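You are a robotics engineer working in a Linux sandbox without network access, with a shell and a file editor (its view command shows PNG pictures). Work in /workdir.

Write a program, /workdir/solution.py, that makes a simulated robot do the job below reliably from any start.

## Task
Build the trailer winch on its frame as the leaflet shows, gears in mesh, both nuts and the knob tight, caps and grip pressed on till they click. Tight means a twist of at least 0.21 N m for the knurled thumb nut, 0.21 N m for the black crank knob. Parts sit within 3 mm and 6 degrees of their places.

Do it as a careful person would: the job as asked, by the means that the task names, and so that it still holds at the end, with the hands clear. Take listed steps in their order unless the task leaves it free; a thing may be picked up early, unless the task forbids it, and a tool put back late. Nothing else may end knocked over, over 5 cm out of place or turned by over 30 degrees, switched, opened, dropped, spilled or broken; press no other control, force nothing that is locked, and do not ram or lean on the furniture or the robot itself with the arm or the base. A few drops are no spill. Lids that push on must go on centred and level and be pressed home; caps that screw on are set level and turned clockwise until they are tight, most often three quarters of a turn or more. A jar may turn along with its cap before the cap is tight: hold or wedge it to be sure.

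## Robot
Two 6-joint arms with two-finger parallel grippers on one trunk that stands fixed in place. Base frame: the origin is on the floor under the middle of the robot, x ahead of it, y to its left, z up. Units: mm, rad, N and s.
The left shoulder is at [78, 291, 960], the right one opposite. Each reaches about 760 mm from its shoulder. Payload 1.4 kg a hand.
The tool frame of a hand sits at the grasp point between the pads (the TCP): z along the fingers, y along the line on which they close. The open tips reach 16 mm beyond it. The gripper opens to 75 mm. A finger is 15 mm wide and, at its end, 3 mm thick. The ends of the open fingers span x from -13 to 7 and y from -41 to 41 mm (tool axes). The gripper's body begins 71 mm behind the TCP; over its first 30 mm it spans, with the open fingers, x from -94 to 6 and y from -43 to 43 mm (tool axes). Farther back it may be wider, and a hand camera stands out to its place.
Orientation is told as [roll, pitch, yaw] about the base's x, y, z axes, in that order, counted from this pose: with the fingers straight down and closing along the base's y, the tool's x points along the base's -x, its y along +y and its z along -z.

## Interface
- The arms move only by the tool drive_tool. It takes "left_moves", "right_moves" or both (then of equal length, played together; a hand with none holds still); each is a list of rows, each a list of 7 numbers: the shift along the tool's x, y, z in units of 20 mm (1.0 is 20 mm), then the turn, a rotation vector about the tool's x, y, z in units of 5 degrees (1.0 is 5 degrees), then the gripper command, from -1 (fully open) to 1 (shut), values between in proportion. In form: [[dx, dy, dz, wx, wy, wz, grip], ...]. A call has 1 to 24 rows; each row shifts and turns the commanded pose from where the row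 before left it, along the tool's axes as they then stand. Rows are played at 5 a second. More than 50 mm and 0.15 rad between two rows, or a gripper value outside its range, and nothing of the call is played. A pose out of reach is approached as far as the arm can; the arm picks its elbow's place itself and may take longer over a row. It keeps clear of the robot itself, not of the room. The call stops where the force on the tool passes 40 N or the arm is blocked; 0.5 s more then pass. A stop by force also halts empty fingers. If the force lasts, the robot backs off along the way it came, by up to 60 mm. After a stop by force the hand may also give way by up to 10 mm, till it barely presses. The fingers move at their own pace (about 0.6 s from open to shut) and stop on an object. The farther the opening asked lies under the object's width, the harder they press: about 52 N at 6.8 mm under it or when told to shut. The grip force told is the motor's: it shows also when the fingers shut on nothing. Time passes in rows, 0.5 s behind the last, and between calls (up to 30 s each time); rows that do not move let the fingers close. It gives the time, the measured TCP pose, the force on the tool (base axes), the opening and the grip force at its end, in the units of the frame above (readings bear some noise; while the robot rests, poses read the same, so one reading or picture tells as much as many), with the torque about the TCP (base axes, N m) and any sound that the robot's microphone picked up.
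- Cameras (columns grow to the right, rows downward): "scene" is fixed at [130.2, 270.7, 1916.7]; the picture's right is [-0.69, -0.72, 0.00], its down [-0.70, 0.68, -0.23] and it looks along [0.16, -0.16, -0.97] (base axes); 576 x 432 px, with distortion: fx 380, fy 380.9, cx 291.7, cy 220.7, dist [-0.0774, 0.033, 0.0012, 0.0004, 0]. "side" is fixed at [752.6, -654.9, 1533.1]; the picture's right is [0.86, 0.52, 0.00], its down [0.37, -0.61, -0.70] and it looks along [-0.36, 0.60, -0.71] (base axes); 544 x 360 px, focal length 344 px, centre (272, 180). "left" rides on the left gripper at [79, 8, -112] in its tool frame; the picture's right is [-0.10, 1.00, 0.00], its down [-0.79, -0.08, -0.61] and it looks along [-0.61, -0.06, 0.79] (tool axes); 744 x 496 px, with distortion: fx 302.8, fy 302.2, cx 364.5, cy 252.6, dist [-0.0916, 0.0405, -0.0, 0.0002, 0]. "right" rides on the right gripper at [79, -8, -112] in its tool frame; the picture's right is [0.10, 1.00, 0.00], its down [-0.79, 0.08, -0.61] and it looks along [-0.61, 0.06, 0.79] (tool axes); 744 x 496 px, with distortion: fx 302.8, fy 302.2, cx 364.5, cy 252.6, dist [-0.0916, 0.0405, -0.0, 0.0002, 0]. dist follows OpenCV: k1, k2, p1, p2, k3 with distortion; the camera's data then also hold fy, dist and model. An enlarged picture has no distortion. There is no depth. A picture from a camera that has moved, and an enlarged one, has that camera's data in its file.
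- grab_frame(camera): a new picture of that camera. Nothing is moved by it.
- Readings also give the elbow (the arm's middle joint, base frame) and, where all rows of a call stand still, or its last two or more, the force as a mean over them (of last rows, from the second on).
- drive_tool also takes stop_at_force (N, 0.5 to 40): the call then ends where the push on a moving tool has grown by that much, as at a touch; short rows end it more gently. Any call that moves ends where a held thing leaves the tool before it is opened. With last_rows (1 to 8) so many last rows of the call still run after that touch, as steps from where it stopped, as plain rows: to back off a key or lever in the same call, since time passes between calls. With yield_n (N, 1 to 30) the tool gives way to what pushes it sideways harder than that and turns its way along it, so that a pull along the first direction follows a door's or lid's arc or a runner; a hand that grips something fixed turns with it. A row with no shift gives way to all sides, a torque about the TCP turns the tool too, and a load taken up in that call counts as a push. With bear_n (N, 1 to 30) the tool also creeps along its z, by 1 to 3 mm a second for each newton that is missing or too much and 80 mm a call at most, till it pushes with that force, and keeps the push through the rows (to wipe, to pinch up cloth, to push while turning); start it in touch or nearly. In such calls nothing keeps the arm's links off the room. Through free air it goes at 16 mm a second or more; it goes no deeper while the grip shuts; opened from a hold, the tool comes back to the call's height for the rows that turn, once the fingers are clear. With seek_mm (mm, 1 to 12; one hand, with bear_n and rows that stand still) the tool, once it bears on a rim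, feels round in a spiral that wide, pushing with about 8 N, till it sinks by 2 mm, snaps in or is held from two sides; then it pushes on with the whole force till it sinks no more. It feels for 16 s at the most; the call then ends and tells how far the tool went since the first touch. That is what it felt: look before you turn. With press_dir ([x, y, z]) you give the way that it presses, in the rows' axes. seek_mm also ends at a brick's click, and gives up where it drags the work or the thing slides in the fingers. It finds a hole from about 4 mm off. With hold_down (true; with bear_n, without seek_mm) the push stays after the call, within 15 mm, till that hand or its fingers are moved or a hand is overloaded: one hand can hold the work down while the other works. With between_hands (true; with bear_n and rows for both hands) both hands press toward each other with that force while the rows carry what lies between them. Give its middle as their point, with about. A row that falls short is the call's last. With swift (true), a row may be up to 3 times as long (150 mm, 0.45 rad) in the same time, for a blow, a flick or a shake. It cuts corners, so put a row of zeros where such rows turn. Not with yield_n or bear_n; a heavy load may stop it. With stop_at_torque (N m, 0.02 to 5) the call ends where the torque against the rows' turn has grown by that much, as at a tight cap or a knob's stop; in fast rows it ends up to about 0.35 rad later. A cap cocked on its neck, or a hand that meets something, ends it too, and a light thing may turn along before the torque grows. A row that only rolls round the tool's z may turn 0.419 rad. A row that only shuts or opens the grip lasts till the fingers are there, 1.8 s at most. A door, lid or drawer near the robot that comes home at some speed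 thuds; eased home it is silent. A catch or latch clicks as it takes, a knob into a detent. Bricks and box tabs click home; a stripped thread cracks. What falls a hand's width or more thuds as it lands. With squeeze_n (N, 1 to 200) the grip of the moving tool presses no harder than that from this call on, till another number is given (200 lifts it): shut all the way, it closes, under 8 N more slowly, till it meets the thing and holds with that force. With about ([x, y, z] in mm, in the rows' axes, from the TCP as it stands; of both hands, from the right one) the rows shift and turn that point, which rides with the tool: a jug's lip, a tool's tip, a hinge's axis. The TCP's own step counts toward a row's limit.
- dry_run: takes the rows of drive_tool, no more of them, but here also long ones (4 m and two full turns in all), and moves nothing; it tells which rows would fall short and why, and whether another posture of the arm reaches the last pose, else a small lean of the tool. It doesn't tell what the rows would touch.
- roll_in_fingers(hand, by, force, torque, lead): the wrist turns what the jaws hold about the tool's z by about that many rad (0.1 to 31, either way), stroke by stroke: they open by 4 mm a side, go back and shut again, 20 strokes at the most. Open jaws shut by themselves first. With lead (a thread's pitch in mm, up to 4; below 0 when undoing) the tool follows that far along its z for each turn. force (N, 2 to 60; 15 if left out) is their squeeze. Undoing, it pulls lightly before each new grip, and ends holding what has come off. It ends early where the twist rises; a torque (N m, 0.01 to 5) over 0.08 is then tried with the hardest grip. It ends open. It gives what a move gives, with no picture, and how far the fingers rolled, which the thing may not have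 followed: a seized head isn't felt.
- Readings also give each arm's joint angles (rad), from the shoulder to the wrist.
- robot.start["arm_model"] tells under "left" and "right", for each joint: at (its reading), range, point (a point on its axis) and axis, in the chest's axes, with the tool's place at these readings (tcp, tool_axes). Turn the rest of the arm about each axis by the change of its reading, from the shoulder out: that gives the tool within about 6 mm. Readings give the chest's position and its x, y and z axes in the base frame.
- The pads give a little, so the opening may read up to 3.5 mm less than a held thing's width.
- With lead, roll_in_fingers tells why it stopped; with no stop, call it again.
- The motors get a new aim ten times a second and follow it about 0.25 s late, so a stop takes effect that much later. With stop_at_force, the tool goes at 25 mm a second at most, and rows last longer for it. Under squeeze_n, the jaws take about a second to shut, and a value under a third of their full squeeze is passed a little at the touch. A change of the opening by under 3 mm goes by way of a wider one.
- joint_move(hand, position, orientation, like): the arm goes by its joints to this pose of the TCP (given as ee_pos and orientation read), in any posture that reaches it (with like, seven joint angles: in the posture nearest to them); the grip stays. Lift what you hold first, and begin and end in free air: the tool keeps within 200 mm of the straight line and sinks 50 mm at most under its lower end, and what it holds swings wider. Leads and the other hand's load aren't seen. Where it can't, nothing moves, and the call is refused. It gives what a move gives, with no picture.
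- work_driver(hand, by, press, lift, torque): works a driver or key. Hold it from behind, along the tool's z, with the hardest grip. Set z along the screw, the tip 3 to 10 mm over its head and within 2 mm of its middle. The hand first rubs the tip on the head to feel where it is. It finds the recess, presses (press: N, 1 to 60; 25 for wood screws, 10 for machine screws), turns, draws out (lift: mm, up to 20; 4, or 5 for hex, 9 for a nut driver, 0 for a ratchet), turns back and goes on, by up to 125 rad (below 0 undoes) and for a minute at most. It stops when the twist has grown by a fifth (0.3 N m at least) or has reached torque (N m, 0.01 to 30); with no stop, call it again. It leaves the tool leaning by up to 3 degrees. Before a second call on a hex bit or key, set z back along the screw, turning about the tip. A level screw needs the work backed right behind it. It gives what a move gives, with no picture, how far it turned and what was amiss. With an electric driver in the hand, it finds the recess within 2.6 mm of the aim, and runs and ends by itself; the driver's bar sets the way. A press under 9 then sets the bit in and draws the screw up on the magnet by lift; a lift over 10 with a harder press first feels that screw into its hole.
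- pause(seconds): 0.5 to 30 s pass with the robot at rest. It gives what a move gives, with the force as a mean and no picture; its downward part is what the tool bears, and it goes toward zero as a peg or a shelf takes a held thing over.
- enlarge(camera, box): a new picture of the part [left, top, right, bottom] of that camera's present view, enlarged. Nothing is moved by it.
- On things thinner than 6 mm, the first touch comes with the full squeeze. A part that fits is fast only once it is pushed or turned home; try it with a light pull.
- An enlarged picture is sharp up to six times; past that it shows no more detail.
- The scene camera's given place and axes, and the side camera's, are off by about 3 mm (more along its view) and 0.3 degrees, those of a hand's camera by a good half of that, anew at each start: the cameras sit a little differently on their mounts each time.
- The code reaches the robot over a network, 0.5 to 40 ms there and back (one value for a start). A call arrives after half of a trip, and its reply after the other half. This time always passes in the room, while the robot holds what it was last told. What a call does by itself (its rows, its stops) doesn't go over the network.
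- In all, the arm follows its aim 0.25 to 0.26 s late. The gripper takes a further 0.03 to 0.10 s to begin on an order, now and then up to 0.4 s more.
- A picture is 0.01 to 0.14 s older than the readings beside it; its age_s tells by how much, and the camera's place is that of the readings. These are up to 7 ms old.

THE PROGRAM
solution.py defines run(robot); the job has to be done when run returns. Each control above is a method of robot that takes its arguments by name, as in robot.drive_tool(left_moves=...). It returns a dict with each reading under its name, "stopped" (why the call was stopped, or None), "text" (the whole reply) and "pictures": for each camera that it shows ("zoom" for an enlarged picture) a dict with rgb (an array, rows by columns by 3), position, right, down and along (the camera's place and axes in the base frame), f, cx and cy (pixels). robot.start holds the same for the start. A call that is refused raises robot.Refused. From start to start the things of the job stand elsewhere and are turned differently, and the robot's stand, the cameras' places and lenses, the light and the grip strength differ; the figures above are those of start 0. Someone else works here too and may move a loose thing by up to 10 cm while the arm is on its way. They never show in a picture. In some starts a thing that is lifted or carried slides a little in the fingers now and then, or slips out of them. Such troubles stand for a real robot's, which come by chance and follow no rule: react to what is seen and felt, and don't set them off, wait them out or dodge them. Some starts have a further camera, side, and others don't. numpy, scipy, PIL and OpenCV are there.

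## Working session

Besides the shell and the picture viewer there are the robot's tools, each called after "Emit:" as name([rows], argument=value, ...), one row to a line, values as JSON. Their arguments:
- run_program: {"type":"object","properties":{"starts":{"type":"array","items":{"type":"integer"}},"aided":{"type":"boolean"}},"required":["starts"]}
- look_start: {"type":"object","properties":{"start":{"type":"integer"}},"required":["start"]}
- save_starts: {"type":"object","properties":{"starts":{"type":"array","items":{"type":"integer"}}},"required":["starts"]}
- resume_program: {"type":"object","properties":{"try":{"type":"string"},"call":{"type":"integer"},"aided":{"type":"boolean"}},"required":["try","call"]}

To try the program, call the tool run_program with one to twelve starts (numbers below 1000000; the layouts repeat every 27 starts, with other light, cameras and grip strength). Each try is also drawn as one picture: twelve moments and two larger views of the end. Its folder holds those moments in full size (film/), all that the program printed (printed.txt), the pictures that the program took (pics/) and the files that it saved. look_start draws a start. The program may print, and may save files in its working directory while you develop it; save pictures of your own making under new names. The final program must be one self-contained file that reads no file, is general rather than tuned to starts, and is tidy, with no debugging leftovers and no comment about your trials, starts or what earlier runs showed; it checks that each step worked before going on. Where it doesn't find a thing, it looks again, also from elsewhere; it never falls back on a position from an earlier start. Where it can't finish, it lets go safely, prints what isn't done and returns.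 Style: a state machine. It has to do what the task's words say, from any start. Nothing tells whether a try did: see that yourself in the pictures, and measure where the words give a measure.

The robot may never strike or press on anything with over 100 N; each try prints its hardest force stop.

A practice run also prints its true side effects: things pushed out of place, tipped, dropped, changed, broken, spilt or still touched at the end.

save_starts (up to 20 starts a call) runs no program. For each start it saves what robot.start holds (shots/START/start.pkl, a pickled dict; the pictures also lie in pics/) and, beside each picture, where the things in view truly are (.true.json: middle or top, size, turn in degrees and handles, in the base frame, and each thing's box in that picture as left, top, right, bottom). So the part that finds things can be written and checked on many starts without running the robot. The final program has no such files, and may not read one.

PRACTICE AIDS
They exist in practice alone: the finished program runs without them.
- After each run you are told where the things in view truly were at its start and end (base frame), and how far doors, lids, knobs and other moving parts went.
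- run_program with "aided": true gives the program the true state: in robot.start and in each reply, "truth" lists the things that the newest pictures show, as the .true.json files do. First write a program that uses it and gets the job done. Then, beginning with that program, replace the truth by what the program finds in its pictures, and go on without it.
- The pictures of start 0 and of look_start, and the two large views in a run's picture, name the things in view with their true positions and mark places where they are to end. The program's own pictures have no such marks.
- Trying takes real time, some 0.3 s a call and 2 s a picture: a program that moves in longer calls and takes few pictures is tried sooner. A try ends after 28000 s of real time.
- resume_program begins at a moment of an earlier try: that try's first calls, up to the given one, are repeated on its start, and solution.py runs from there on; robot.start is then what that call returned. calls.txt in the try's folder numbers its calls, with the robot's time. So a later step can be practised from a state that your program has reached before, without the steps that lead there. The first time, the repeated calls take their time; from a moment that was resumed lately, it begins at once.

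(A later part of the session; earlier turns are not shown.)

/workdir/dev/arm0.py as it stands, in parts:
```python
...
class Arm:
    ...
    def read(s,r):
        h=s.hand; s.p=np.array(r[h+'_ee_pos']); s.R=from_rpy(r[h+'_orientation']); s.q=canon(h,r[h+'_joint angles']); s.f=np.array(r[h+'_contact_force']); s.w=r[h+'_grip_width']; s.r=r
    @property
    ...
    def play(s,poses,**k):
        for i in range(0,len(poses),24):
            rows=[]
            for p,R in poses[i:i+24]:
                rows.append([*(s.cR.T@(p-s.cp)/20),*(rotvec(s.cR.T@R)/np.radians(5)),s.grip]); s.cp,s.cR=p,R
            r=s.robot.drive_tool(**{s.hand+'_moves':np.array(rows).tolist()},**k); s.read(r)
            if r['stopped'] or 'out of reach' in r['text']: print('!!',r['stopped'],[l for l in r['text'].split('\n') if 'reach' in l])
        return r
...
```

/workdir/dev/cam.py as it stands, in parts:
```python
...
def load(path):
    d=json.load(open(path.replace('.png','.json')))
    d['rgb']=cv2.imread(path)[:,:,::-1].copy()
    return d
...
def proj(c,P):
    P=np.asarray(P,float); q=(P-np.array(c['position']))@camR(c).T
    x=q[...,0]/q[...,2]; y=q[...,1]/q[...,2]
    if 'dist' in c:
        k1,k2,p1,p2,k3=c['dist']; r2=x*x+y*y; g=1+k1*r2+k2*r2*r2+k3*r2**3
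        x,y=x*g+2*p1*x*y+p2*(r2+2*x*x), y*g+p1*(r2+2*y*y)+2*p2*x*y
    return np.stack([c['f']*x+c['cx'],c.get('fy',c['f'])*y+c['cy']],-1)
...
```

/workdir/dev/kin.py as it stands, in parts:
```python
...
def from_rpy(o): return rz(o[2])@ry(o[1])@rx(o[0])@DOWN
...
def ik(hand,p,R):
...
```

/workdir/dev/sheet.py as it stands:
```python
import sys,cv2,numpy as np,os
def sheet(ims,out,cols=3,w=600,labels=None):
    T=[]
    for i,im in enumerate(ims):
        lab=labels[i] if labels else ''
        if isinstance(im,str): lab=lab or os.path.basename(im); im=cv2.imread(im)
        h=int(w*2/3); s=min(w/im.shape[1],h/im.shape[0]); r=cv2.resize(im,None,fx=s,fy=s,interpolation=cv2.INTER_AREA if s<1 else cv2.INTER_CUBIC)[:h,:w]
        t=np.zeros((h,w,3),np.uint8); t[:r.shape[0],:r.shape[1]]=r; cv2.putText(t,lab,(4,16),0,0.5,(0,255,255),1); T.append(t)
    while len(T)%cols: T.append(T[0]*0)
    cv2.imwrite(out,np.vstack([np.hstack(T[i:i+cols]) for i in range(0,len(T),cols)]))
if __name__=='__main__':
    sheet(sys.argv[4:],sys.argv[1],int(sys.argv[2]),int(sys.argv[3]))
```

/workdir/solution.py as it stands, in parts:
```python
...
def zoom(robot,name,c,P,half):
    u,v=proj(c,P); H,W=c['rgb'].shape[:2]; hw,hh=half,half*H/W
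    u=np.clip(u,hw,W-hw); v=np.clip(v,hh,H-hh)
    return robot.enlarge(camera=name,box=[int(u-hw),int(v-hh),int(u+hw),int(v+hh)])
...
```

View /workdir/view/b.png

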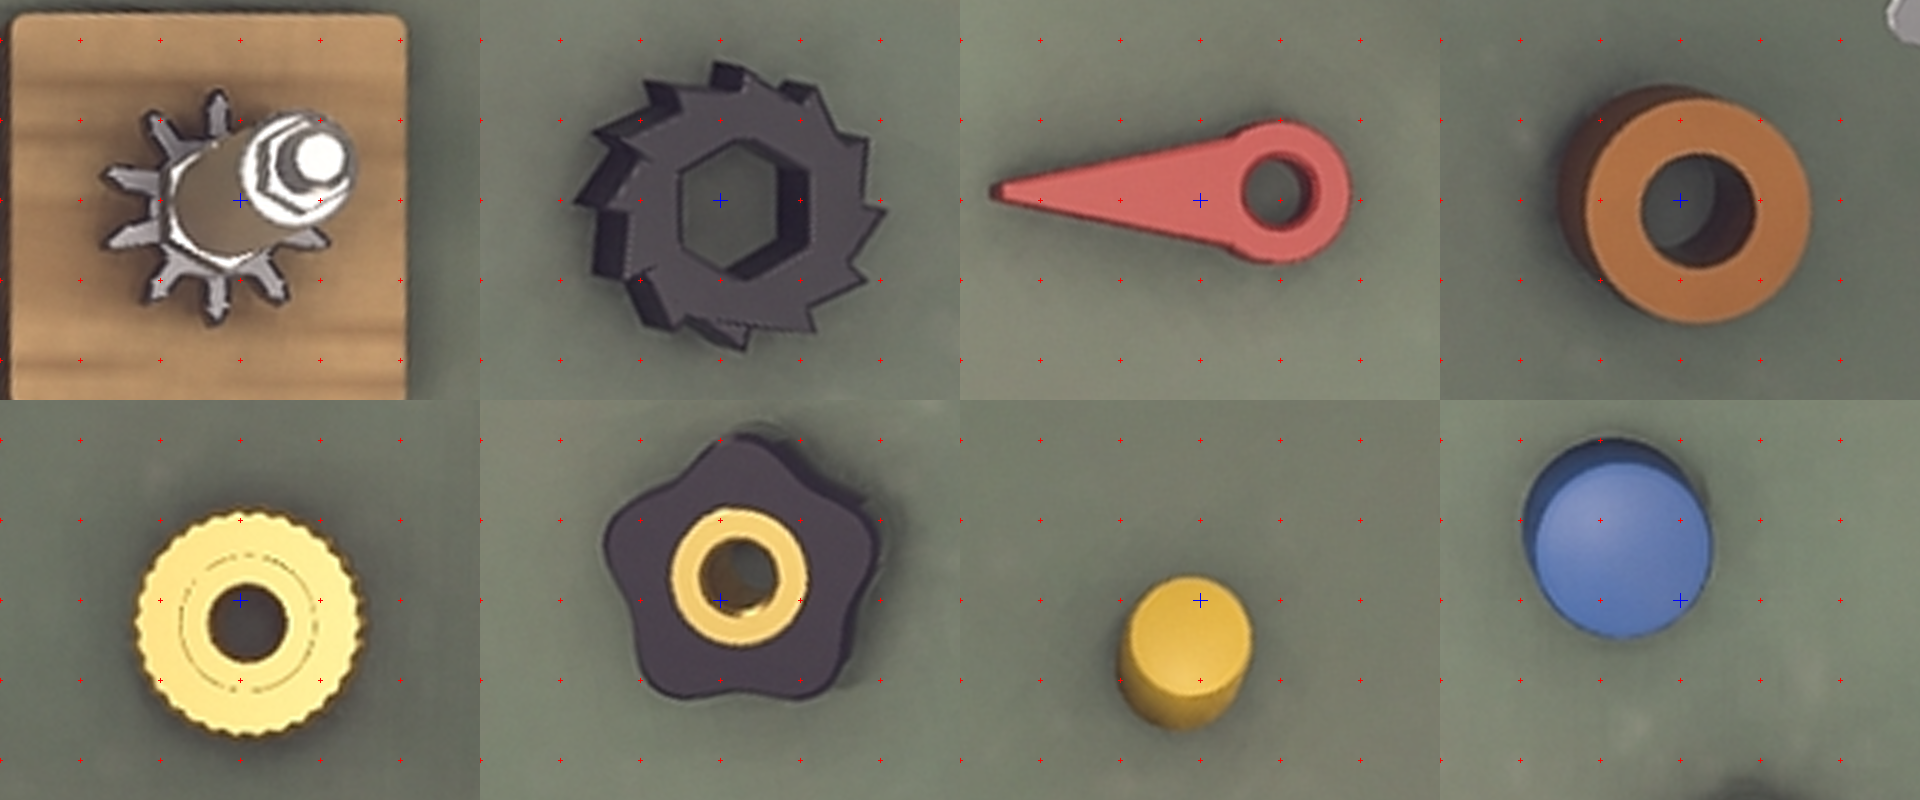

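```bash
mkdir -p /workdir/src; cd /workdir; cat > src/a_geometry.py <<'E'
"""Builds the trailer winch on its frame, step by step as the leaflet shows."""
import itertools
from dataclasses import dataclass

import cv2
import numpy as np

cv2.setNumThreads(1)

# ---------------------------------------------------------------- geometry
# Lengths are in mm, angles in rad, and a pose is a 4 x 4 matrix.

DEG = np.pi / 180
UP = np.array([0.0, 0.0, 1.0])
FINGERS_DOWN = np.diag([-1.0, 1.0, -1.0])
BENCH_Z = 740.0


def rx(a):
    c, s = np.cos(a), np.sin(a)
    return np.array([[1, 0, 0], [0, c, -s], [0, s, c]])


def ry(a):
    c, s = np.cos(a), np.sin(a)
    return np.array([[c, 0, s], [0, 1, 0], [-s, 0, c]])


def rz(a):
    c, s = np.cos(a), np.sin(a)
    return np.array([[c, -s, 0], [s, c, 0], [0, 0, 1]])


def rot(vector):
    return cv2.Rodrigues(np.array(vector, float))[0]


def rotvec(matrix):
    m = np.array(matrix[:3, :3])
    half = np.array([m[2, 1] - m[1, 2], m[0, 2] - m[2, 0], m[1, 0] - m[0, 1]]) / 2
    sine, cosine = np.linalg.norm(half), (np.trace(m) - 1) / 2
    if cosine < -0.9:
        return cv2.Rodrigues(m)[0].ravel()
    return half * (np.arctan2(sine, cosine) / sine if sine > 1e-12 else 1.0)


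def pose(position=(0, 0, 0), axes=None):
    out = np.eye(4)
    out[:3, 3] = position
    if axes is not None:
        out[:3, :3] = axes
    return out


def upright(x, y, z, yaw=0.0):
    return pose((x, y, z), rz(yaw))


def inv(p):
    return pose(-p[:3, :3].T @ p[:3, 3], p[:3, :3].T)


def apply(p, points):
    return np.asarray(points, float) @ p[:3, :3].T + p[:3, 3]


def shifted(p, by):
    return pose(by) @ p


def raised(p, height):
    return shifted(p, UP * height)


def turned(p, centre, axes):
    """The pose p after a turn about a point, both given in p's outer frame."""
    return pose(centre, axes) @ pose(-np.asarray(centre, float)) @ p


def nudge(step):
    """A small motion (shift, rotation vector) as a pose."""
    return pose(step[:3], rot(step[3:]))


def step_of(p):
    return np.r_[p[:3, 3], rotvec(p)]


def between(a, b, share):
    return pose(a[:3, 3] + (b[:3, 3] - a[:3, 3]) * share,
                a[:3, :3] @ rot(rotvec(inv(a) @ b) * share))


def yaw_of(p):
    return np.arctan2(p[1, 0] - p[0, 1], p[0, 0] + p[1, 1])


def lean_of(p):
    return np.arccos(np.clip(p[2, 2], -1, 1))


def wrap(angle, period=2 * np.pi):
    return (angle + period / 2) % period - period / 2


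def norm(v):
    return np.linalg.norm(v, axis=-1)


def unit(v):
    return v / np.maximum(norm(v), 1e-9)[..., None]
E
cat > src/b_shapes.py <<'E'
from a_geometry import *


# ------------------------------------------------------------------ shapes

def polar(radii, angles, at=(0, 0)):
    return np.stack([radii * np.cos(angles), radii * np.sin(angles)], -1) + at


def circle(radius, at=(0, 0)):
    return polar(radius, np.arange(0, 360, 4) * DEG, at)


def hexagon(across):
    return polar(across / np.sqrt(3), np.arange(30, 390, 60) * DEG)


def rounded(length, width, radius=0.0, at=(0, 0)):
    x, y = length / 2 - radius, width / 2 - radius
    arc = np.linspace(0, 90, 9 if radius else 1)
    return np.vstack([polar(radius, (arc + 90 * i) * DEG, corner) for i, corner
                      in enumerate([(x, y), (-x, y), (-x, -y), (x, -y)])]) + at


def toothed(count, profile, phase=0.0):
    """An outline that repeats a profile of (share of the pitch, radius)."""
    share, radii = np.array(profile).T
    angles = (np.arange(count)[:, None] + share).ravel() * 2 * np.pi / count
    return polar(np.tile(radii, count), angles + phase)


class Shape:
    """The edges that a camera sees on a thing, and the solids that it fills."""

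    def __init__(self, spacing=0.7):
        self.spacing = spacing
        self.rims = np.zeros((0, 6))      # point, direction
        self.flanks = np.zeros((0, 4))    # point on a rod's axis, radius
        self.rods = np.zeros((0, 5))      # x, y, radius, foot, top
        self.boxes = np.zeros((0, 6))     # low corner, high corner

    def edge(self, corners):
        corners = np.array(corners, float)
        legs = np.diff(corners, axis=0)
        run = np.r_[0, np.cumsum(norm(legs))]
        count = max(int(run[-1] / self.spacing), 2)
        at = (np.arange(count) + 0.5) * run[-1] / count
        leg = np.searchsorted(run, at) - 1
        way = unit(legs)[leg]
        points = corners[leg] + way * (at - run[leg])[:, None]
        self.rims = np.vstack([self.rims, np.hstack([points, way])])
        return self

    def rim(self, outline, *heights):
        loop = np.vstack([outline, outline[:1]])
        for z in heights:
            self.edge(np.c_[loop, np.full(len(loop), z)])
        return self

    def flank(self, radius, foot, top, at=(0, 0)):
        new = [(*at, z, radius) for z in np.arange(foot + 0.8, top - 0.8, self.spacing)]
        self.flanks = np.vstack([self.flanks, *new])
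        return self

    def core(self, radius, foot, top, at=(0, 0)):
        self.rods = np.vstack([self.rods, (*at, radius, foot, top)])
        return self

    def rod(self, radius, foot, top, at=(0, 0)):
        self.rim(circle(radius, at), foot, top)
        return self.flank(radius, foot, top, at).core(radius, foot, top, at)

    def pin(self, radius, foot, top, end, taper, at=(0, 0)):
        """A rod that narrows to the radius `end` over its last `taper` mm."""
        self.rim(circle(radius, at), foot).rim(circle(end, at), top)
        self.flank(radius, foot, top - taper, at).core(radius, foot, top - taper, at)
        return self.core(end, top - taper - 1, top, at)

    def box(self, low, high):
        self.boxes = np.vstack([self.boxes, (*low, *high)])
        return self

    def slab(self, length, width, radius, foot, top, at=(0, 0)):
        self.rim(rounded(length, width, radius, at), foot, top)
        for half in {(length / 2, width / 2 - radius), (length / 2 - radius, width / 2)}:
            self.box((*np.subtract(at, half), foot), (*np.add(at, half), top))
        return self

    def edges_from(self, eye):
        """Points and directions of all edges, with the rods' flanks as seen from there."""
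        centre, radius = self.flanks[:, :3], self.flanks[:, 3:]
        away = (eye - centre) * (1, 1, 0)
        share = np.minimum(radius / np.maximum(norm(away), 1e-6)[:, None], 1)
        base = centre + unit(away) * radius * share
        side = np.cross(UP, unit(away)) * radius * np.sqrt(1 - share ** 2)
        return (np.vstack([self.rims[:, :3], base + side, base - side]),
                np.vstack([self.rims[:, 3:], np.tile(UP, (2 * len(base), 1))]))

    def hides(self, points, eye, margin):
        """Which points lie behind the solids, these grown by the margin."""
        ray = eye - points
        ray[np.abs(ray) < 1e-6] = 1e-6
        hidden = np.zeros(len(points), bool)
        flat = np.sum(ray[:, :2] ** 2, 1)
        for x, y, radius, foot, top in self.rods:
            a = (foot - margin - points[:, 2]) / ray[:, 2]
            b = (top + margin - points[:, 2]) / ray[:, 2]
            enter, leave = np.maximum(np.minimum(a, b), 0), np.minimum(np.maximum(a, b), 1)
            off = points[:, :2] - (x, y)
            near = np.clip(-np.sum(off * ray[:, :2], 1) / flat, enter, leave)
            hidden |= (enter < leave) & (norm(off + ray[:, :2] * near[:, None]) < radius + margin)
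        for box in self.boxes:
            a, b = (box[:3] - margin - points) / ray, (box[3:] + margin - points) / ray
            enter = np.maximum(np.minimum(a, b).max(1), 0)
            hidden |= enter < np.minimum(np.maximum(a, b).min(1), 1)
        return hidden

    def distance(self, points):
        """How far each point lies outside the solids."""
        best = np.full(len(points), np.inf)
        for x, y, radius, foot, top in self.rods:
            out = np.c_[norm(points[:, :2] - (x, y)) - radius,
                        np.maximum(foot - points[:, 2], points[:, 2] - top)]
            best = np.minimum(best, norm(np.maximum(out, 0)) + np.minimum(out.max(1), 0))
        for box in self.boxes:
            out = np.maximum(box[:3] - points, points - box[3:])
            best = np.minimum(best, norm(np.maximum(out, 0)) + np.minimum(out.max(1), 0))
        return best


@dataclass(eq=False)
class Thing:
    kind: str
    pose: np.ndarray

    @property
    def shape(self):
        return SHAPES[self.kind]

    @property
    def at(self):
        return self.pose[:3, 3]

SHAPES = {}
E
cat > src/d_vision.py <<'E'
from c_parts import *


# ------------------------------------------------------------------ vision

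class View:
    """A picture with its lens, and the pose that its camera is believed to have."""

    def __init__(self, picture, camera=None):
        self.rgb = np.asarray(picture["rgb"], np.float32)
        self.size = np.array(self.rgb.shape[1::-1])
        self.focal = np.array([picture["f"], picture.get("fy", picture["f"])])
        self.centre = np.array([picture["cx"], picture["cy"]]) - 0.5
        self.dist = np.array(picture.get("dist", np.zeros(5)), float)
        u, _, v = np.linalg.svd(np.array([picture[k] for k in ("right", "down", "along")]).T)
        self.told = pose(picture["position"], u @ v)
        self.camera = self.told if camera is None else camera
        self._grain = {}

    def pixels(self, points):
        return self.lens(apply(inv(self.camera), points))

    def lens(self, local):
        xy = local[..., :2] / np.maximum(local[..., 2:], 1.0)
        if self.dist.any():
            k1, k2, p1, p2, k3 = self.dist
            x, y = xy[..., 0], xy[..., 1]
            r2 = np.minimum(x * x + y * y, 9)
            gain = 1 + r2 * (k1 + r2 * (k2 + r2 * k3))
            xy = np.stack([x * gain + 2 * p1 * x * y + p2 * (r2 + 2 * x * x),
                           y * gain + p1 * (r2 + 2 * y * y) + 2 * p2 * x * y], -1)
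        return xy * self.focal + self.centre

    def inside(self, pixels, margin=4):
        return np.all((pixels >= margin) & (pixels <= self.size - 1 - margin), -1)

    def sample(self, pixels, image=None):
        grid = np.asarray(pixels, np.float32).reshape(len(pixels), -1, 2)
        out = cv2.remap(self.rgb if image is None else image, grid, None,
                        cv2.INTER_LINEAR, borderMode=cv2.BORDER_REPLICATE)
        return out.reshape(*pixels.shape[:-1], -1)

    def grain(self, blur):
        """Edge strength and direction at each pixel, as cos and sin of the doubled angle."""
        if blur not in self._grain:
            soft = cv2.GaussianBlur(self.rgb, (0, 0), 0.9)
            gx = cv2.Sobel(soft, -1, 1, 0, scale=0.125)
            gy = cv2.Sobel(soft, -1, 0, 1, scale=0.125)
            field = np.dstack([np.sum(gx * gx - gy * gy, 2), np.sum(2 * gx * gy, 2)])
            power = np.hypot(field[..., 0], field[..., 1])
            peak = cv2.dilate(power, np.ones((3, 3), np.uint8))
            field /= (peak + 25.0)[..., None]
            self._grain[blur] = cv2.GaussianBlur(field, (0, 0), blur) * np.hypot(1, blur)
        return self._grain[blur]

    def edges_of(self, things, others=(), gap=3.0):
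        """The things' edges that show in this picture: points, directions and owners."""
        eye = self.camera[:3, 3]
        found = [(np.zeros((0, 3)), np.zeros((0, 3)), np.zeros(0, int))]
        for index, thing in enumerate(things):
            points, ways = thing.shape.edges_from(apply(inv(thing.pose), eye))
            points, ways = apply(thing.pose, points), ways @ thing.pose[:3, :3].T
            at = self.pixels(points)
            keep = self.inside(at) & ((points - eye) @ self.camera[:3, 2] > 25)
            run = norm(self.pixels(points + ways * thing.shape.spacing) - at) * keep
            keep &= np.diff(np.floor(np.cumsum(run) / gap), prepend=0) > 0
            found.append((points[keep], ways[keep], np.full(keep.sum(), index)))
        points, ways, owner = (np.concatenate(part) for part in zip(*found))
        for index, thing in enumerate([*things, *(t for t in others if t not in things)]):
            back = inv(thing.pose)
            keep = ~thing.shape.hides(apply(back, points), apply(back, eye), -0.3)
            points, ways, owner = points[keep], ways[keep], owner[keep]
        return points, ways, owner

    def normals(self, points, ways):
        at = self.pixels(points)
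        along = unit(self.pixels(points + ways * 0.2) - at)
        return at, along[..., ::-1] * (1, -1)

    def support(self, points, ways, blur=0.8):
        """How well the picture bears out each edge point, from -1 to 1."""
        at, n = self.normals(points, ways)
        field = self.sample(at, self.grain(blur))
        agree = field[..., 0] * (n[..., 0] ** 2 - n[..., 1] ** 2) + field[..., 1] * 2 * n.prod(-1)
        return np.minimum(agree, 1) * self.inside(at, 1)

    def best_shift(self, points, ways, reach, blur):
        """The shift in pixels that lays the edges best on the picture, and its support."""
        at, n = self.normals(points, ways)
        weight = np.c_[n[:, 0] ** 2 - n[:, 1] ** 2, 2 * n.prod(1)].astype(np.float32)
        stride = max(int(blur), 1)
        reach = int(np.ceil(reach / stride)) * stride
        field = np.pad(self.grain(blur), ((reach, reach), (reach, reach), (0, 0)))
        cos, sin = field[..., 0], field[..., 1]
        total = np.zeros((2 * reach // stride + 1,) * 2, np.float32)
        keep = self.inside(at, 0)
        for (x, y), (c, s) in zip(np.rint(at[keep]).astype(int), weight[keep]):
            window = np.s_[y:y + 2 * reach + 1:stride, x:x + 2 * reach + 1:stride]
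            total += c * cos[window] + s * sin[window]
        row, column = np.unravel_index(np.argmax(total), total.shape)
        return np.array([column, row]) * stride - reach, total.max() / max(len(at), 1)

    def crossings(self, at, normal, reach):
        """Offset of the likeliest edge across each point, and how sure that is."""
        steps = np.arange(-reach - 2, reach + 2.1, 0.5)
        line = at[:, None] + normal[:, None] * steps[:, None]
        along = normal[:, None, ::-1] * (1, -1)
        profile = sum(self.sample(line + along * k) for k in (-1.2, 0, 1.2)) / 3
        slope = norm(profile[:, 3:] - profile[:, :-3])
        left, middle, right = slope[:, :-2], slope[:, 1:-1], slope[:, 2:]
        bend = np.minimum(left - 2 * middle + right, -1e-3)
        offset = steps[2:-3] + 0.25 + np.clip(0.25 * (left - right) / bend, -0.25, 0.25)
        merit = np.where((middle >= left) & (middle > right), middle, 0)
        choice = np.argmax(merit ** 0.7 * np.exp(-1.2 * (offset / reach) ** 2), 1)
        rows = np.arange(len(at))
        strength = merit[rows, choice]
        return offset[rows, choice], strength ** 2 / (strength ** 2 + 14.0 ** 2)


@dataclass
class Fit:
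    motion: np.ndarray    # moves the things, in the outer frame, onto the picture
    spread: np.ndarray    # covariance of that motion in the pivot's frame
    support: float
    count: int


def align(view, points, ways, pivot, doubt, motion=None, reaches=(6, 4, 3, 2, 2)):
    """Moves edges as one body onto the picture's; `doubt` is their spread about the pivot."""
    doubt = np.asarray(doubt, float)
    prior = np.linalg.inv(doubt) if doubt.ndim == 2 else np.diag(doubt ** -2)
    motion = np.eye(4) if motion is None else motion
    if len(points) < 8:
        return Fit(motion, np.linalg.inv(prior), 0.0, 0)
    local, local_ways = apply(inv(pivot), points), ways @ pivot[:3, :3]
    step = step_of(inv(pivot) @ motion @ pivot)
    probes = np.diag([0.01] * 3 + [1e-4] * 3)
    for reach in reaches:
        now = pivot @ nudge(step)
        at, normal = view.normals(apply(now, local), local_ways @ now[:3, :3].T)
        offset, sure = view.crossings(at, normal, reach)
        sure = sure * view.inside(at, 2)
        slopes = np.stack([np.sum((view.pixels(apply(pivot @ nudge(step + d), local)) - at)
                                  * normal, 1) / d.max() for d in probes], 1)
        change = np.zeros(6)
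        for scale in (0.6, 0.35, 0.25, 0.25):
            rest = (offset - slopes @ change) / (scale * reach)
            weighted = slopes.T * sure / (1 + rest ** 2 / 2) ** 2
            information = weighted @ slopes + prior
            change = np.linalg.solve(information, weighted @ offset - prior @ step)
        step = step + change
    now = pivot @ nudge(step)
    support = view.support(apply(now, local), local_ways @ now[:3, :3].T).mean()
    return Fit(now @ inv(pivot), np.linalg.inv(information), float(support), len(points))


def swing_search(view, points, ways, angle):
    """The turn about the camera, up to that angle, that lays the edges best on the picture."""
    thin = np.s_[::max(len(points) // 350, 1)]
    tries = []
    for roll in np.linspace(-angle, angle, 2 * int(angle / (1.3 * DEG)) + 3)[1:-1]:
        motion = view.camera @ pose(axes=rz(roll)) @ inv(view.camera)
        moved = apply(motion, points[thin])
        shift, support = view.best_shift(moved, ways[thin] @ motion[:3, :3].T,
                                         1.25 * angle * view.focal[0], 3.0)
        tries.append((support, shift, motion, moved))
    _, shift, motion, moved = max(tries, key=lambda t: t[0])
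    local = apply(inv(view.camera), moved)
    before = local / local[:, 2:]
    u, _, v = np.linalg.svd(unit(before + (*(shift / view.focal), 0)).T @ unit(before))
    axes = u @ np.diag([1, 1, np.linalg.det(u @ v)]) @ v
    return view.camera @ pose(axes=axes) @ inv(view.camera) @ motion
E
cat > src/c_parts.py <<'E'
from b_shapes import *

FP = dict(wl=270, ww=120, wt=-4, wb=-22, pl=250, pw=114, pr=12, su=105, sh=86, se=2.8, sr=4, au=-30, ah=84, ar=6, ae=5, hu=32.5, hr=7.4,
          pu=72, pv=-20, ph=16, pph=35, tu=51.7, tv=-31, th=26, cu=110, cv=44, cr=4.5, cz=0.8, lu=62, lv=40, ll=55, lw=13.6, lz=0.2)
def frame_shape(**k):
    g = type('P', (), {**FP, **k})
    s = Shape(1.0).slab(g.wl, g.ww, 3, g.wb, g.wt).slab(g.pl, g.pw, g.pr, g.wt, 0)
    s.rim(rounded(g.ll, g.lw, 0, (g.lu, g.lv)), g.lz).rim(circle(g.hr, (g.hu, 0)), 0)
    for u in (-1, 1):
        s.pin(g.sr, 0, g.sh, g.se, 3, (u * g.su, 0))
        for v in (-1, 1): s.rim(circle(g.cr, (u * g.cu, v * g.cv)), g.cz)
    s.pin(g.ar, 0, g.ah, g.ae, 1.2, (g.au, 0)).pin(8, 0, g.ph, 7.3, 0.8, (g.pu, g.pv)).pin(4, g.ph, g.pph, 3, 1.2, (g.pu, g.pv))
    return s.pin(3, 0, g.th, 2.2, 0.8, (g.tu, g.tv))
SHAPES['frame'] = frame_shape()
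E
cat > dev/util.py <<'E'
import sys,glob,json,pickle,os,re
sys.path[:0]=['/workdir/src','/workdir/dev']
import numpy as np,cv2
np.set_printoptions(precision=2,suppress=True,linewidth=200)
from cam import load
from sheet import sheet
def draw(view,things,others=(),scale=1,col=(0,0,255),im=None):
    if im is None: im=cv2.resize(view.rgb[:,:,::-1].astype(np.uint8),None,fx=scale,fy=scale,interpolation=cv2.INTER_CUBIC)
    P,W,_=view.edges_of(things,others)
    for x,y in (view.pixels(P)+0.5)*scale-0.5: cv2.circle(im,(int(x*16),int(y*16)),14,col,-1,cv2.LINE_AA,4)
    return im
E
cat > dev/t1.py <<'E'
from util import *
from d_vision import *
import time
out={}
for s,(x,y) in {0:(470,135),1:(471,9),2:(415,14),3:(465,56)}.items():
    Z=sorted(glob.glob(f'runs/008_start{s}/pics/*zoom.png'))
    v=View(load(Z[0])); best=(0,)
    for yaw in np.arange(-110,-70,1.5)*DEG:
        fr=Thing('frame',upright(x,y,762,yaw)); P,W,_=v.edges_of([fr]); sh,sc=v.best_shift(P[::3],W[::3],50,2.0)
        if sc>best[0]: best=(sc,fr,sh)
    sc,fr,sh=best
    J=np.stack([v.pixels(fr.at+d)-v.pixels(fr.at) for d in np.eye(3)[:2]],1); fr.pose=shifted(fr.pose,[*np.linalg.solve(J,sh),0])
    P,W,_=v.edges_of([fr]); f=align(v,P,W,fr.pose,[5,5,.01,1e-4,1e-4,.05]); fr.pose=f.motion@fr.pose
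    print(s,fr.at,yaw_of(fr.pose)/DEG,f.support)
    ims=[];L=[]
    for z in Z[16:]:
        c=load(z)
        if not 380<c['f']<540: continue
        v=View(c); t=time.time()
        P,W,_=v.edges_of([fr])
        if len(P)<300: continue
        v.camera=inv(swing_search(v,P,W,7*DEG))@v.camera
        for re_ in ((14,10,8,6),(6,4,3,2,2)):
            P,W,_=v.edges_of([fr]); f=align(v,P,W,fr.pose,[10,10,10,.05,.05,.05],reaches=re_); v.camera=inv(f.motion)@v.camera
        d=step_of(inv(v.told)@v.camera)
        L.append((z,v.camera,f.support)); ims.append(draw(v,[fr]))
    print(np.array([l[2] for l in L]),time.time()-t)
    out[s]=(fr.pose,L)
    if s==2: sheet(ims[:6],'view/b.png',3,620)
pickle.dump(out,open('dev/t1.pkl','wb'))
E
python3 dev/t1.py
```

```text
0 [470.44 161.02 762.  ] -89.9125769778078 0.6726905475222658
[0.69 0.66 0.68 0.74 0.7  0.72 0.73 0.69 0.57 0.7  0.66 0.75 0.78 0.72 0.49 0.72 0.69 0.68 0.72 0.71 0.71 0.65 0.69 0.65 0.63 0.7  0.68 0.62 0.61 0.64 0.63 0.5  0.62 0.66 0.64 0.72 0.66 0.68 0.67
 0.62 0.63 0.63 0.65 0.66 0.67 0.65 0.64] 0.24014568328857422
1 [471.     8.27 762.  ] -90.05963764833889 0.7351275842489207
[0.68 0.67 0.6  0.71 0.63 0.62 0.67 0.59 0.59 0.62 0.63 0.68 0.71 0.59 0.68 0.61 0.62 0.6  0.57 0.66 0.6  0.66 0.58 0.6  0.7  0.66 0.39 0.67 0.74 0.39 0.37 0.37 0.63 0.69 0.43 0.63 0.4  0.62 0.48
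 0.67 0.43 0.66 0.62 0.72 0.43 0.64 0.32 0.39 0.68] 0.22961997985839844
2 [413.78  13.79 762.  ] -90.18114592444242 0.7870034939639886
[0.69 0.64 0.61 0.67 0.68 0.67 0.66 0.69 0.62 0.73 0.64 0.63 0.68 0.61 0.67 0.67 0.65 0.69 0.67 0.7  0.59 0.66 0.67 0.65 0.57 0.65 0.64 0.62 0.63 0.65 0.62 0.67 0.67 0.63 0.61 0.27 0.69 0.63 0.6
 0.63 0.64 0.64 0.67 0.68 0.61 0.25 0.63] 0.20242619514465332
3 [466.34  58.42 762.  ] -90.16326095810535 0.6898907041325191
[0.66 0.67 0.6  0.7  0.65 0.63 0.74 0.67 0.68 0.71 0.67 0.63 0.62 0.67 0.69 0.71 0.68 0.65 0.7  0.66 0.67 0.67 0.69 0.65 0.75 0.65 0.66 0.67 0.61 0.4  0.61 0.61 0.29 0.41 0.64 0.42 0.64 0.66 0.65
 0.65 0.65 0.42 0.59 0.61 0.59 0.61 0.72 0.59 0.39] 0.27137327194213867
```

View /workdir/view/b.png

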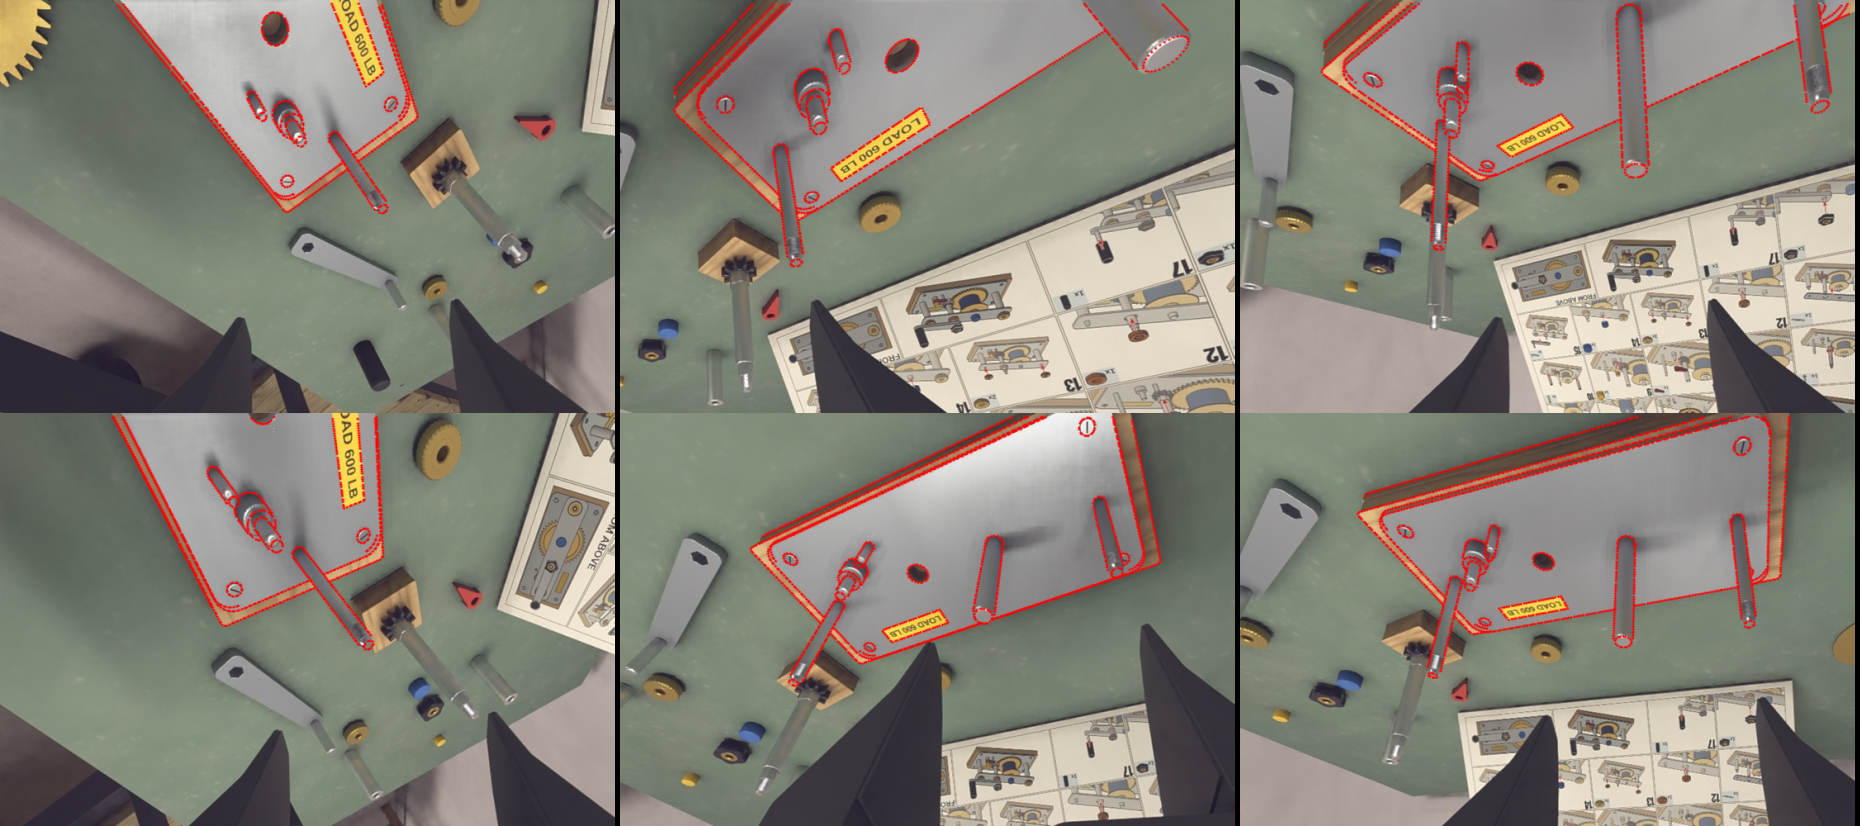

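```bash
cd /workdir; cat > dev/tune.py <<'E'
from util import *
from d_vision import *
from scipy.spatial import cKDTree
def scan(kind,fn,par,obs,key,vals):
    sc=[]
    for x in vals:
        SHAPES[kind]=fn(**{**par,key:x}); t=0
        for v,th in obs:
            P,W,_=v.edges_of([th],gap=1.5); t+=(v.support(P,W)-0.35).sum()
        sc.append(t)
    par[key]=float(vals[int(np.argmax(sc))]); SHAPES[kind]=fn(**par); print(key,par[key],np.round(np.array(sc)-max(sc)).astype(int))
def tune(kind,fn,par,obs,keys,doubt,its=(4,3,2,2,2)):
    for reach in its:
        base=SHAPES[kind]=fn(**par); alt=[fn(**{**par,k:par[k]+0.05}) for k in keys]
        H=np.eye(len(keys))*4; g=np.zeros(len(keys))
        for v,th in obs:
            P,W,_=v.edges_of([th])
            if not hasattr(th,'p0'): th.p0=th.pose.copy()
            m=th.pose@inv(th.p0); f=align(v,apply(inv(m),P),W@m[:3,:3],th.p0,doubt,m,reaches=(reach,reach)); th.pose=f.motion@th.p0; th.sup=f.support
            P,W,_=v.edges_of([th]); at,n=v.normals(P,W); off,sure=v.crossings(at,n,reach); w=sure/(1+(off/(0.3*reach))**2/2)**2
            Lc=apply(inv(th.pose),P); eye=apply(inv(th.pose),v.camera[:3,3]); J=[]
            for a in alt:
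                Q,QW=a.edges_from(eye); d,i=cKDTree(np.c_[Q,QW*0.5]).query(np.c_[Lc,W@th.pose[:3,:3]*0.5]); D=Q[i]-Lc; T=unit(QW[i]+W@th.pose[:3,:3]); D-=T*np.sum(D*T,1)[:,None]; D[norm(D)>0.08]=0
                J.append(np.sum((v.pixels(apply(th.pose,Lc+D))-at)*n,1)/0.05)
            J=np.array(J).T
            C=np.stack([np.sum((v.pixels(apply(th.pose@nudge(d),Lc))-at)*n,1)/d.max() for d in np.diag([.01]*3+[1e-4]*3)],1)
            A=np.linalg.inv((C.T*w)@C+np.diag(np.array(doubt,float)**-2)); B=(J.T*w)@C
            H+=(J.T*w)@J-B@A@B.T; g+=(J.T*w)@off
        d=np.linalg.solve(H,g)
        for k,x in zip(keys,d): par[k]=round(float(par[k]+x),2)
    SHAPES[kind]=fn(**par)
    print(kind,{k:par[k] for k in keys},np.array([th.sup for v,th in obs]))
E
cat > dev/t2.py <<'E'
from tune import *
D=pickle.load(open('dev/t1.pkl','rb')); obs=[]
for s,(fp,L) in D.items():
    for z,cam,sup in L[::4]:
        if sup>0.6: obs.append((View(load(z),cam),Thing('frame',fp.copy())))
par=dict(FP)
for k,r in [('sh',5),('ah',5),('ph',4),('pph',6),('th',6),('wb',4),('wt',2)]: scan('frame',frame_shape,par,obs[::2],k,par[k]+np.arange(-r,r+.1,1))
tune('frame',frame_shape,par,obs,[k for k in par if k not in('su',)],[10,10,10,.1,.1,.1])
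E
time python3 dev/t2.py
```

```text
sh 85.0 [ -85  -71  -59  -20    0  -33  -66  -82  -95 -113 -128]
ah 83.0 [-163 -127  -73  -34    0   -5  -41 -106 -157 -167 -180]
ph 12.0 [   0  -47 -101 -134 -179 -224 -253 -275 -302]
pph 29.0 [   0  -20  -53  -85 -123 -148 -159 -174 -182 -189 -192 -192 -197]
th 20.0 [   0  -27  -46  -56  -71  -78  -76  -76  -85 -100 -112 -125 -129]
wb -23.0 [-636 -414 -138    0 -179 -482 -671 -700 -697]
wt -4.0 [-3131 -1328     0  -864 -2799]
frame {'wl': 269.97, 'ww': 120.06, 'wt': -3.99, 'wb': -22.95, 'pl': 249.69, 'pw': 113.84, 'pr': 12.1, 'sh': 84.62, 'se': 2.54, 'sr': 3.94, 'au': -30.02, 'ah': 83.43, 'ar': 5.95, 'ae': 4.8, 'hu': 32.44, 'hr': 7.25, 'pu': 71.98, 'pv': -19.91, 'ph': 11.67, 'pph': 29.59, 'tu': 51.99, 'tv': -30.94, 'th': 19.32, 'cu': 110.02, 'cv': 43.97, 'cr': 4.37, 'cz': 1.51, 'lu': 61.97, 'lv': 40.07, 'll': 55.07, 'lw': 14.08, 'lz': 0.29} [0.73 0.74 0.79 0.73 0.75 0.66 0.63 0.65 0.7  0.66 0.69 0.71 0.66 0.73 0.65 0.63 0.71 0.76 0.66 0.72 0.73 0.7  0.66 0.7  0.68 0.66 0.68 0.7  0.69 0.64 0.69 0.69 0.7  0.65 0.7  0.72 0.75 0.65 0.66
 0.68]
real	0m23.020s
user	0m35.449s
sys	0m0.543s
```

```bash
cd /workdir; python3 - <<'E'
import re
s=open('src/c_parts.py').read()
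s=re.sub(r"FP = dict\(.*?\)\n","FP = dict(wl=270, ww=120, wt=-4, wb=-23, pl=249.8, pw=113.9, pr=12, su=105, sh=84.7, se=2.5, sr=4, au=-30, ah=83.5, ar=6, ae=4.8, hu=32.5, hr=7.25, pu=72, pv=-20, ph=11.7, pph=29.6, tu=52, tv=-31, th=19.3, cu=110, cv=44, cr=4.4, cz=1.5, lu=62, lv=40, ll=55, lw=14, lz=0.3)\n",s,flags=re.S,count=1)
open('src/c_parts.py','w').write(s)
E
cat > dev/t3.py <<'E'
from util import *
from d_vision import *
import kin
D=pickle.load(open('dev/t1.pkl','rb')); out={}
for s,(fp,L) in D.items():
    log=pickle.load(open(f'runs/008_start{s}/log.pkl','rb')); Z=sorted(glob.glob(f'runs/008_start{s}/pics/*zoom.png')); rd={}; i=0
    for n,k,r in log:
        if n=='drive_tool': last=(list(k)[0].split('_')[0],r)
        if n=='enlarge': rd[Z[i]]=last; i+=1
    fr=Thing('frame',raised(fp,1))
    for z,cam,sup in L:
        if sup<0.55: continue
        v=View(load(z),raised(cam,1))
        for _ in range(2):
            P,W,_=v.edges_of([fr]); f=align(v,P,W,fr.pose,[10,10,10,.05,.05,.05],reaches=(4,3,2,2)); v.camera=inv(f.motion)@v.camera
        h,r=rd[z]; T=pose(r[h+'_ee_pos'],kin.from_rpy(r[h+'_orientation']))
        out.setdefault((s,h),[]).append((T,v.told,v.camera,f.support,f.spread,fr.pose))
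pickle.dump(out,open('dev/t3.pkl','wb'))
for k in [(2,'left'),(3,'right')]:
    print(k)
    for T,told,cam,sup,sp,_ in out[k][:16]:
        Tt=cam@inv(told)@T
        print(kin.ik(k[1],T[:3,3],T[:3,:3]),Tt[:3,3]-T[:3,3],rotvec(inv(T)@Tt)/DEG,round(sup,2))
E
python3 dev/t3.py
```

```text
(2, 'left')
[-0.8   0.45  1.4   0.92 -0.19  1.19] [-13.14  -0.1    6.13] [-3.52 -1.32 -1.14] 0.73
[-0.92  0.69  1.14  0.92  0.08 -0.19] [-15.85  -4.44   4.42] [ 0.62 -3.73 -2.1 ] 0.68
[-0.69  0.15  1.97  0.35  0.13 -0.17] [-15.68  -2.29   9.18] [ 0.86 -3.83 -2.27] 0.65
[-0.9   0.41  1.68  0.44  0.06  0.8 ] [-15.81  -0.07   8.58] [-2.46 -2.58 -1.95] 0.71
[-0.54  0.61  1.2   1.25  0.02 -0.22] [-10.94  -3.25   1.95] [ 0.9  -3.96 -1.96] 0.7
[-0.67  0.15  1.81  0.78  0.21 -0.45] [-13.48  -4.56   6.33] [ 1.82 -3.49 -2.63] 0.71
[-0.67  0.24  1.73  0.56 -0.03  0.41] [-14.74  -0.47   8.08] [-1.33 -3.66 -1.66] 0.69
[-0.6   0.88  0.69  1.22 -0.07  0.2 ] [-13.2   -0.58   4.97] [-0.8  -3.85 -1.63] 0.73
[-0.92  0.38  1.58  0.56 -0.04  0.05] [-17.06  -2.19   7.46] [-0.26 -3.66 -1.66] 0.66
[-0.45  0.27  1.69  0.91  0.07 -1.22] [-9.14 -2.54  7.64] [ 3.82 -1.34 -2.15] 0.74
[-0.82  0.42  1.5   0.88  0.06 -0.15] [-14.6   -4.32   5.05] [ 0.54 -3.77 -2.06] 0.67
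[-0.6   0.35  1.67  0.46  0.01 -0.01] [-15.38  -0.67   9.15] [ 0.16 -3.93 -1.76] 0.67
[-0.64  0.34  1.88  0.29 -0.13  1.09] [-13.4    3.25  10.03] [-3.32 -1.82 -1.31] 0.7
[-0.86  0.86  0.9   1.31  0.03 -0.37] [-14.24  -5.92   0.73] [ 1.24 -3.65 -2.09] 0.63
[-0.54  0.56  1.4   0.88 -0.12  0.38] [-11.77  -0.5    4.61] [-1.39 -3.71 -1.36] 0.69
[-0.36  0.35  1.61  0.61 -0.39  0.89] [-12.28   3.6    8.84] [-2.68 -2.3  -0.36] 0.7
(3, 'right')
[ 0.47  0.65  1.21  0.79  0.14 -0.4 ] [-15.04   6.64  10.22] [ 2.27 -5.26  1.72] 0.69
[ 0.68  0.97  0.64  1.14  0.08 -0.18] [-20.05   7.91   5.09] [ 1.09 -5.53  2.12] 0.67
[ 0.72  0.52  1.34  0.72 -0.23  0.35] [-17.56  13.21  11.34] [-2.15 -5.    3.82] 0.68
[ 0.46  0.19  2.    0.34  0.29 -0.31] [-14.79   4.48  12.88] [ 1.83 -5.33  0.92] 0.65
[ 0.6   0.18  1.83  0.51  0.08 -0.11] [-16.79   9.06  12.97] [ 0.6  -5.74  2.06] 0.65
[ 0.63  0.39  1.68  0.67 -0.12  1.  ] [-12.6   13.06  11.88] [-4.93 -2.77  3.22] 0.65
[ 0.53  0.87  0.86  1.21  0.05 -1.42] [-14.77   4.22   5.95] [ 6.   -1.08  2.33] 0.65
[ 0.53  0.38  1.48  0.86  0.17 -0.36] [-14.7    8.3    9.09] [ 2.07 -5.36  1.48] 0.66
[ 0.56  0.75  0.87  1.38 -0.05  1.05] [-11.02  12.29   4.44] [-5.16 -2.64  2.86] 0.68
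[ 0.68  0.64  1.23  0.8   0.06 -0.11] [-16.88  10.94   9.22] [ 0.61 -5.63  2.24] 0.69
[ 0.6   0.77  0.96  1.03 -0.05  0.13] [-15.63  11.42   7.26] [-0.77 -5.63  2.78] 0.68
[ 0.71  0.06  2.02  0.66  0.07 -1.65] [-14.66   5.93  12.37] [6.14 0.38 2.21] 0.68
[ 0.57  0.37  1.64  0.55 -0.19  0.29] [-15.38  10.65  12.03] [-1.83 -5.36  3.66] 0.62
[ 0.8   0.33  1.62  0.88 -0.27 -0.55] [-18.66  12.24   4.96] [ 2.83 -4.94  4.18] 0.64
[ 0.7   0.16  1.89  0.57 -0.19  0.31] [-16.97  13.35  11.07] [-2.07 -5.34  3.61] 0.64
[ 0.93  0.38  1.72  0.46 -0.41  0.54] [-20.75  15.11  11.13] [-2.82 -4.26  4.81] 0.65
```

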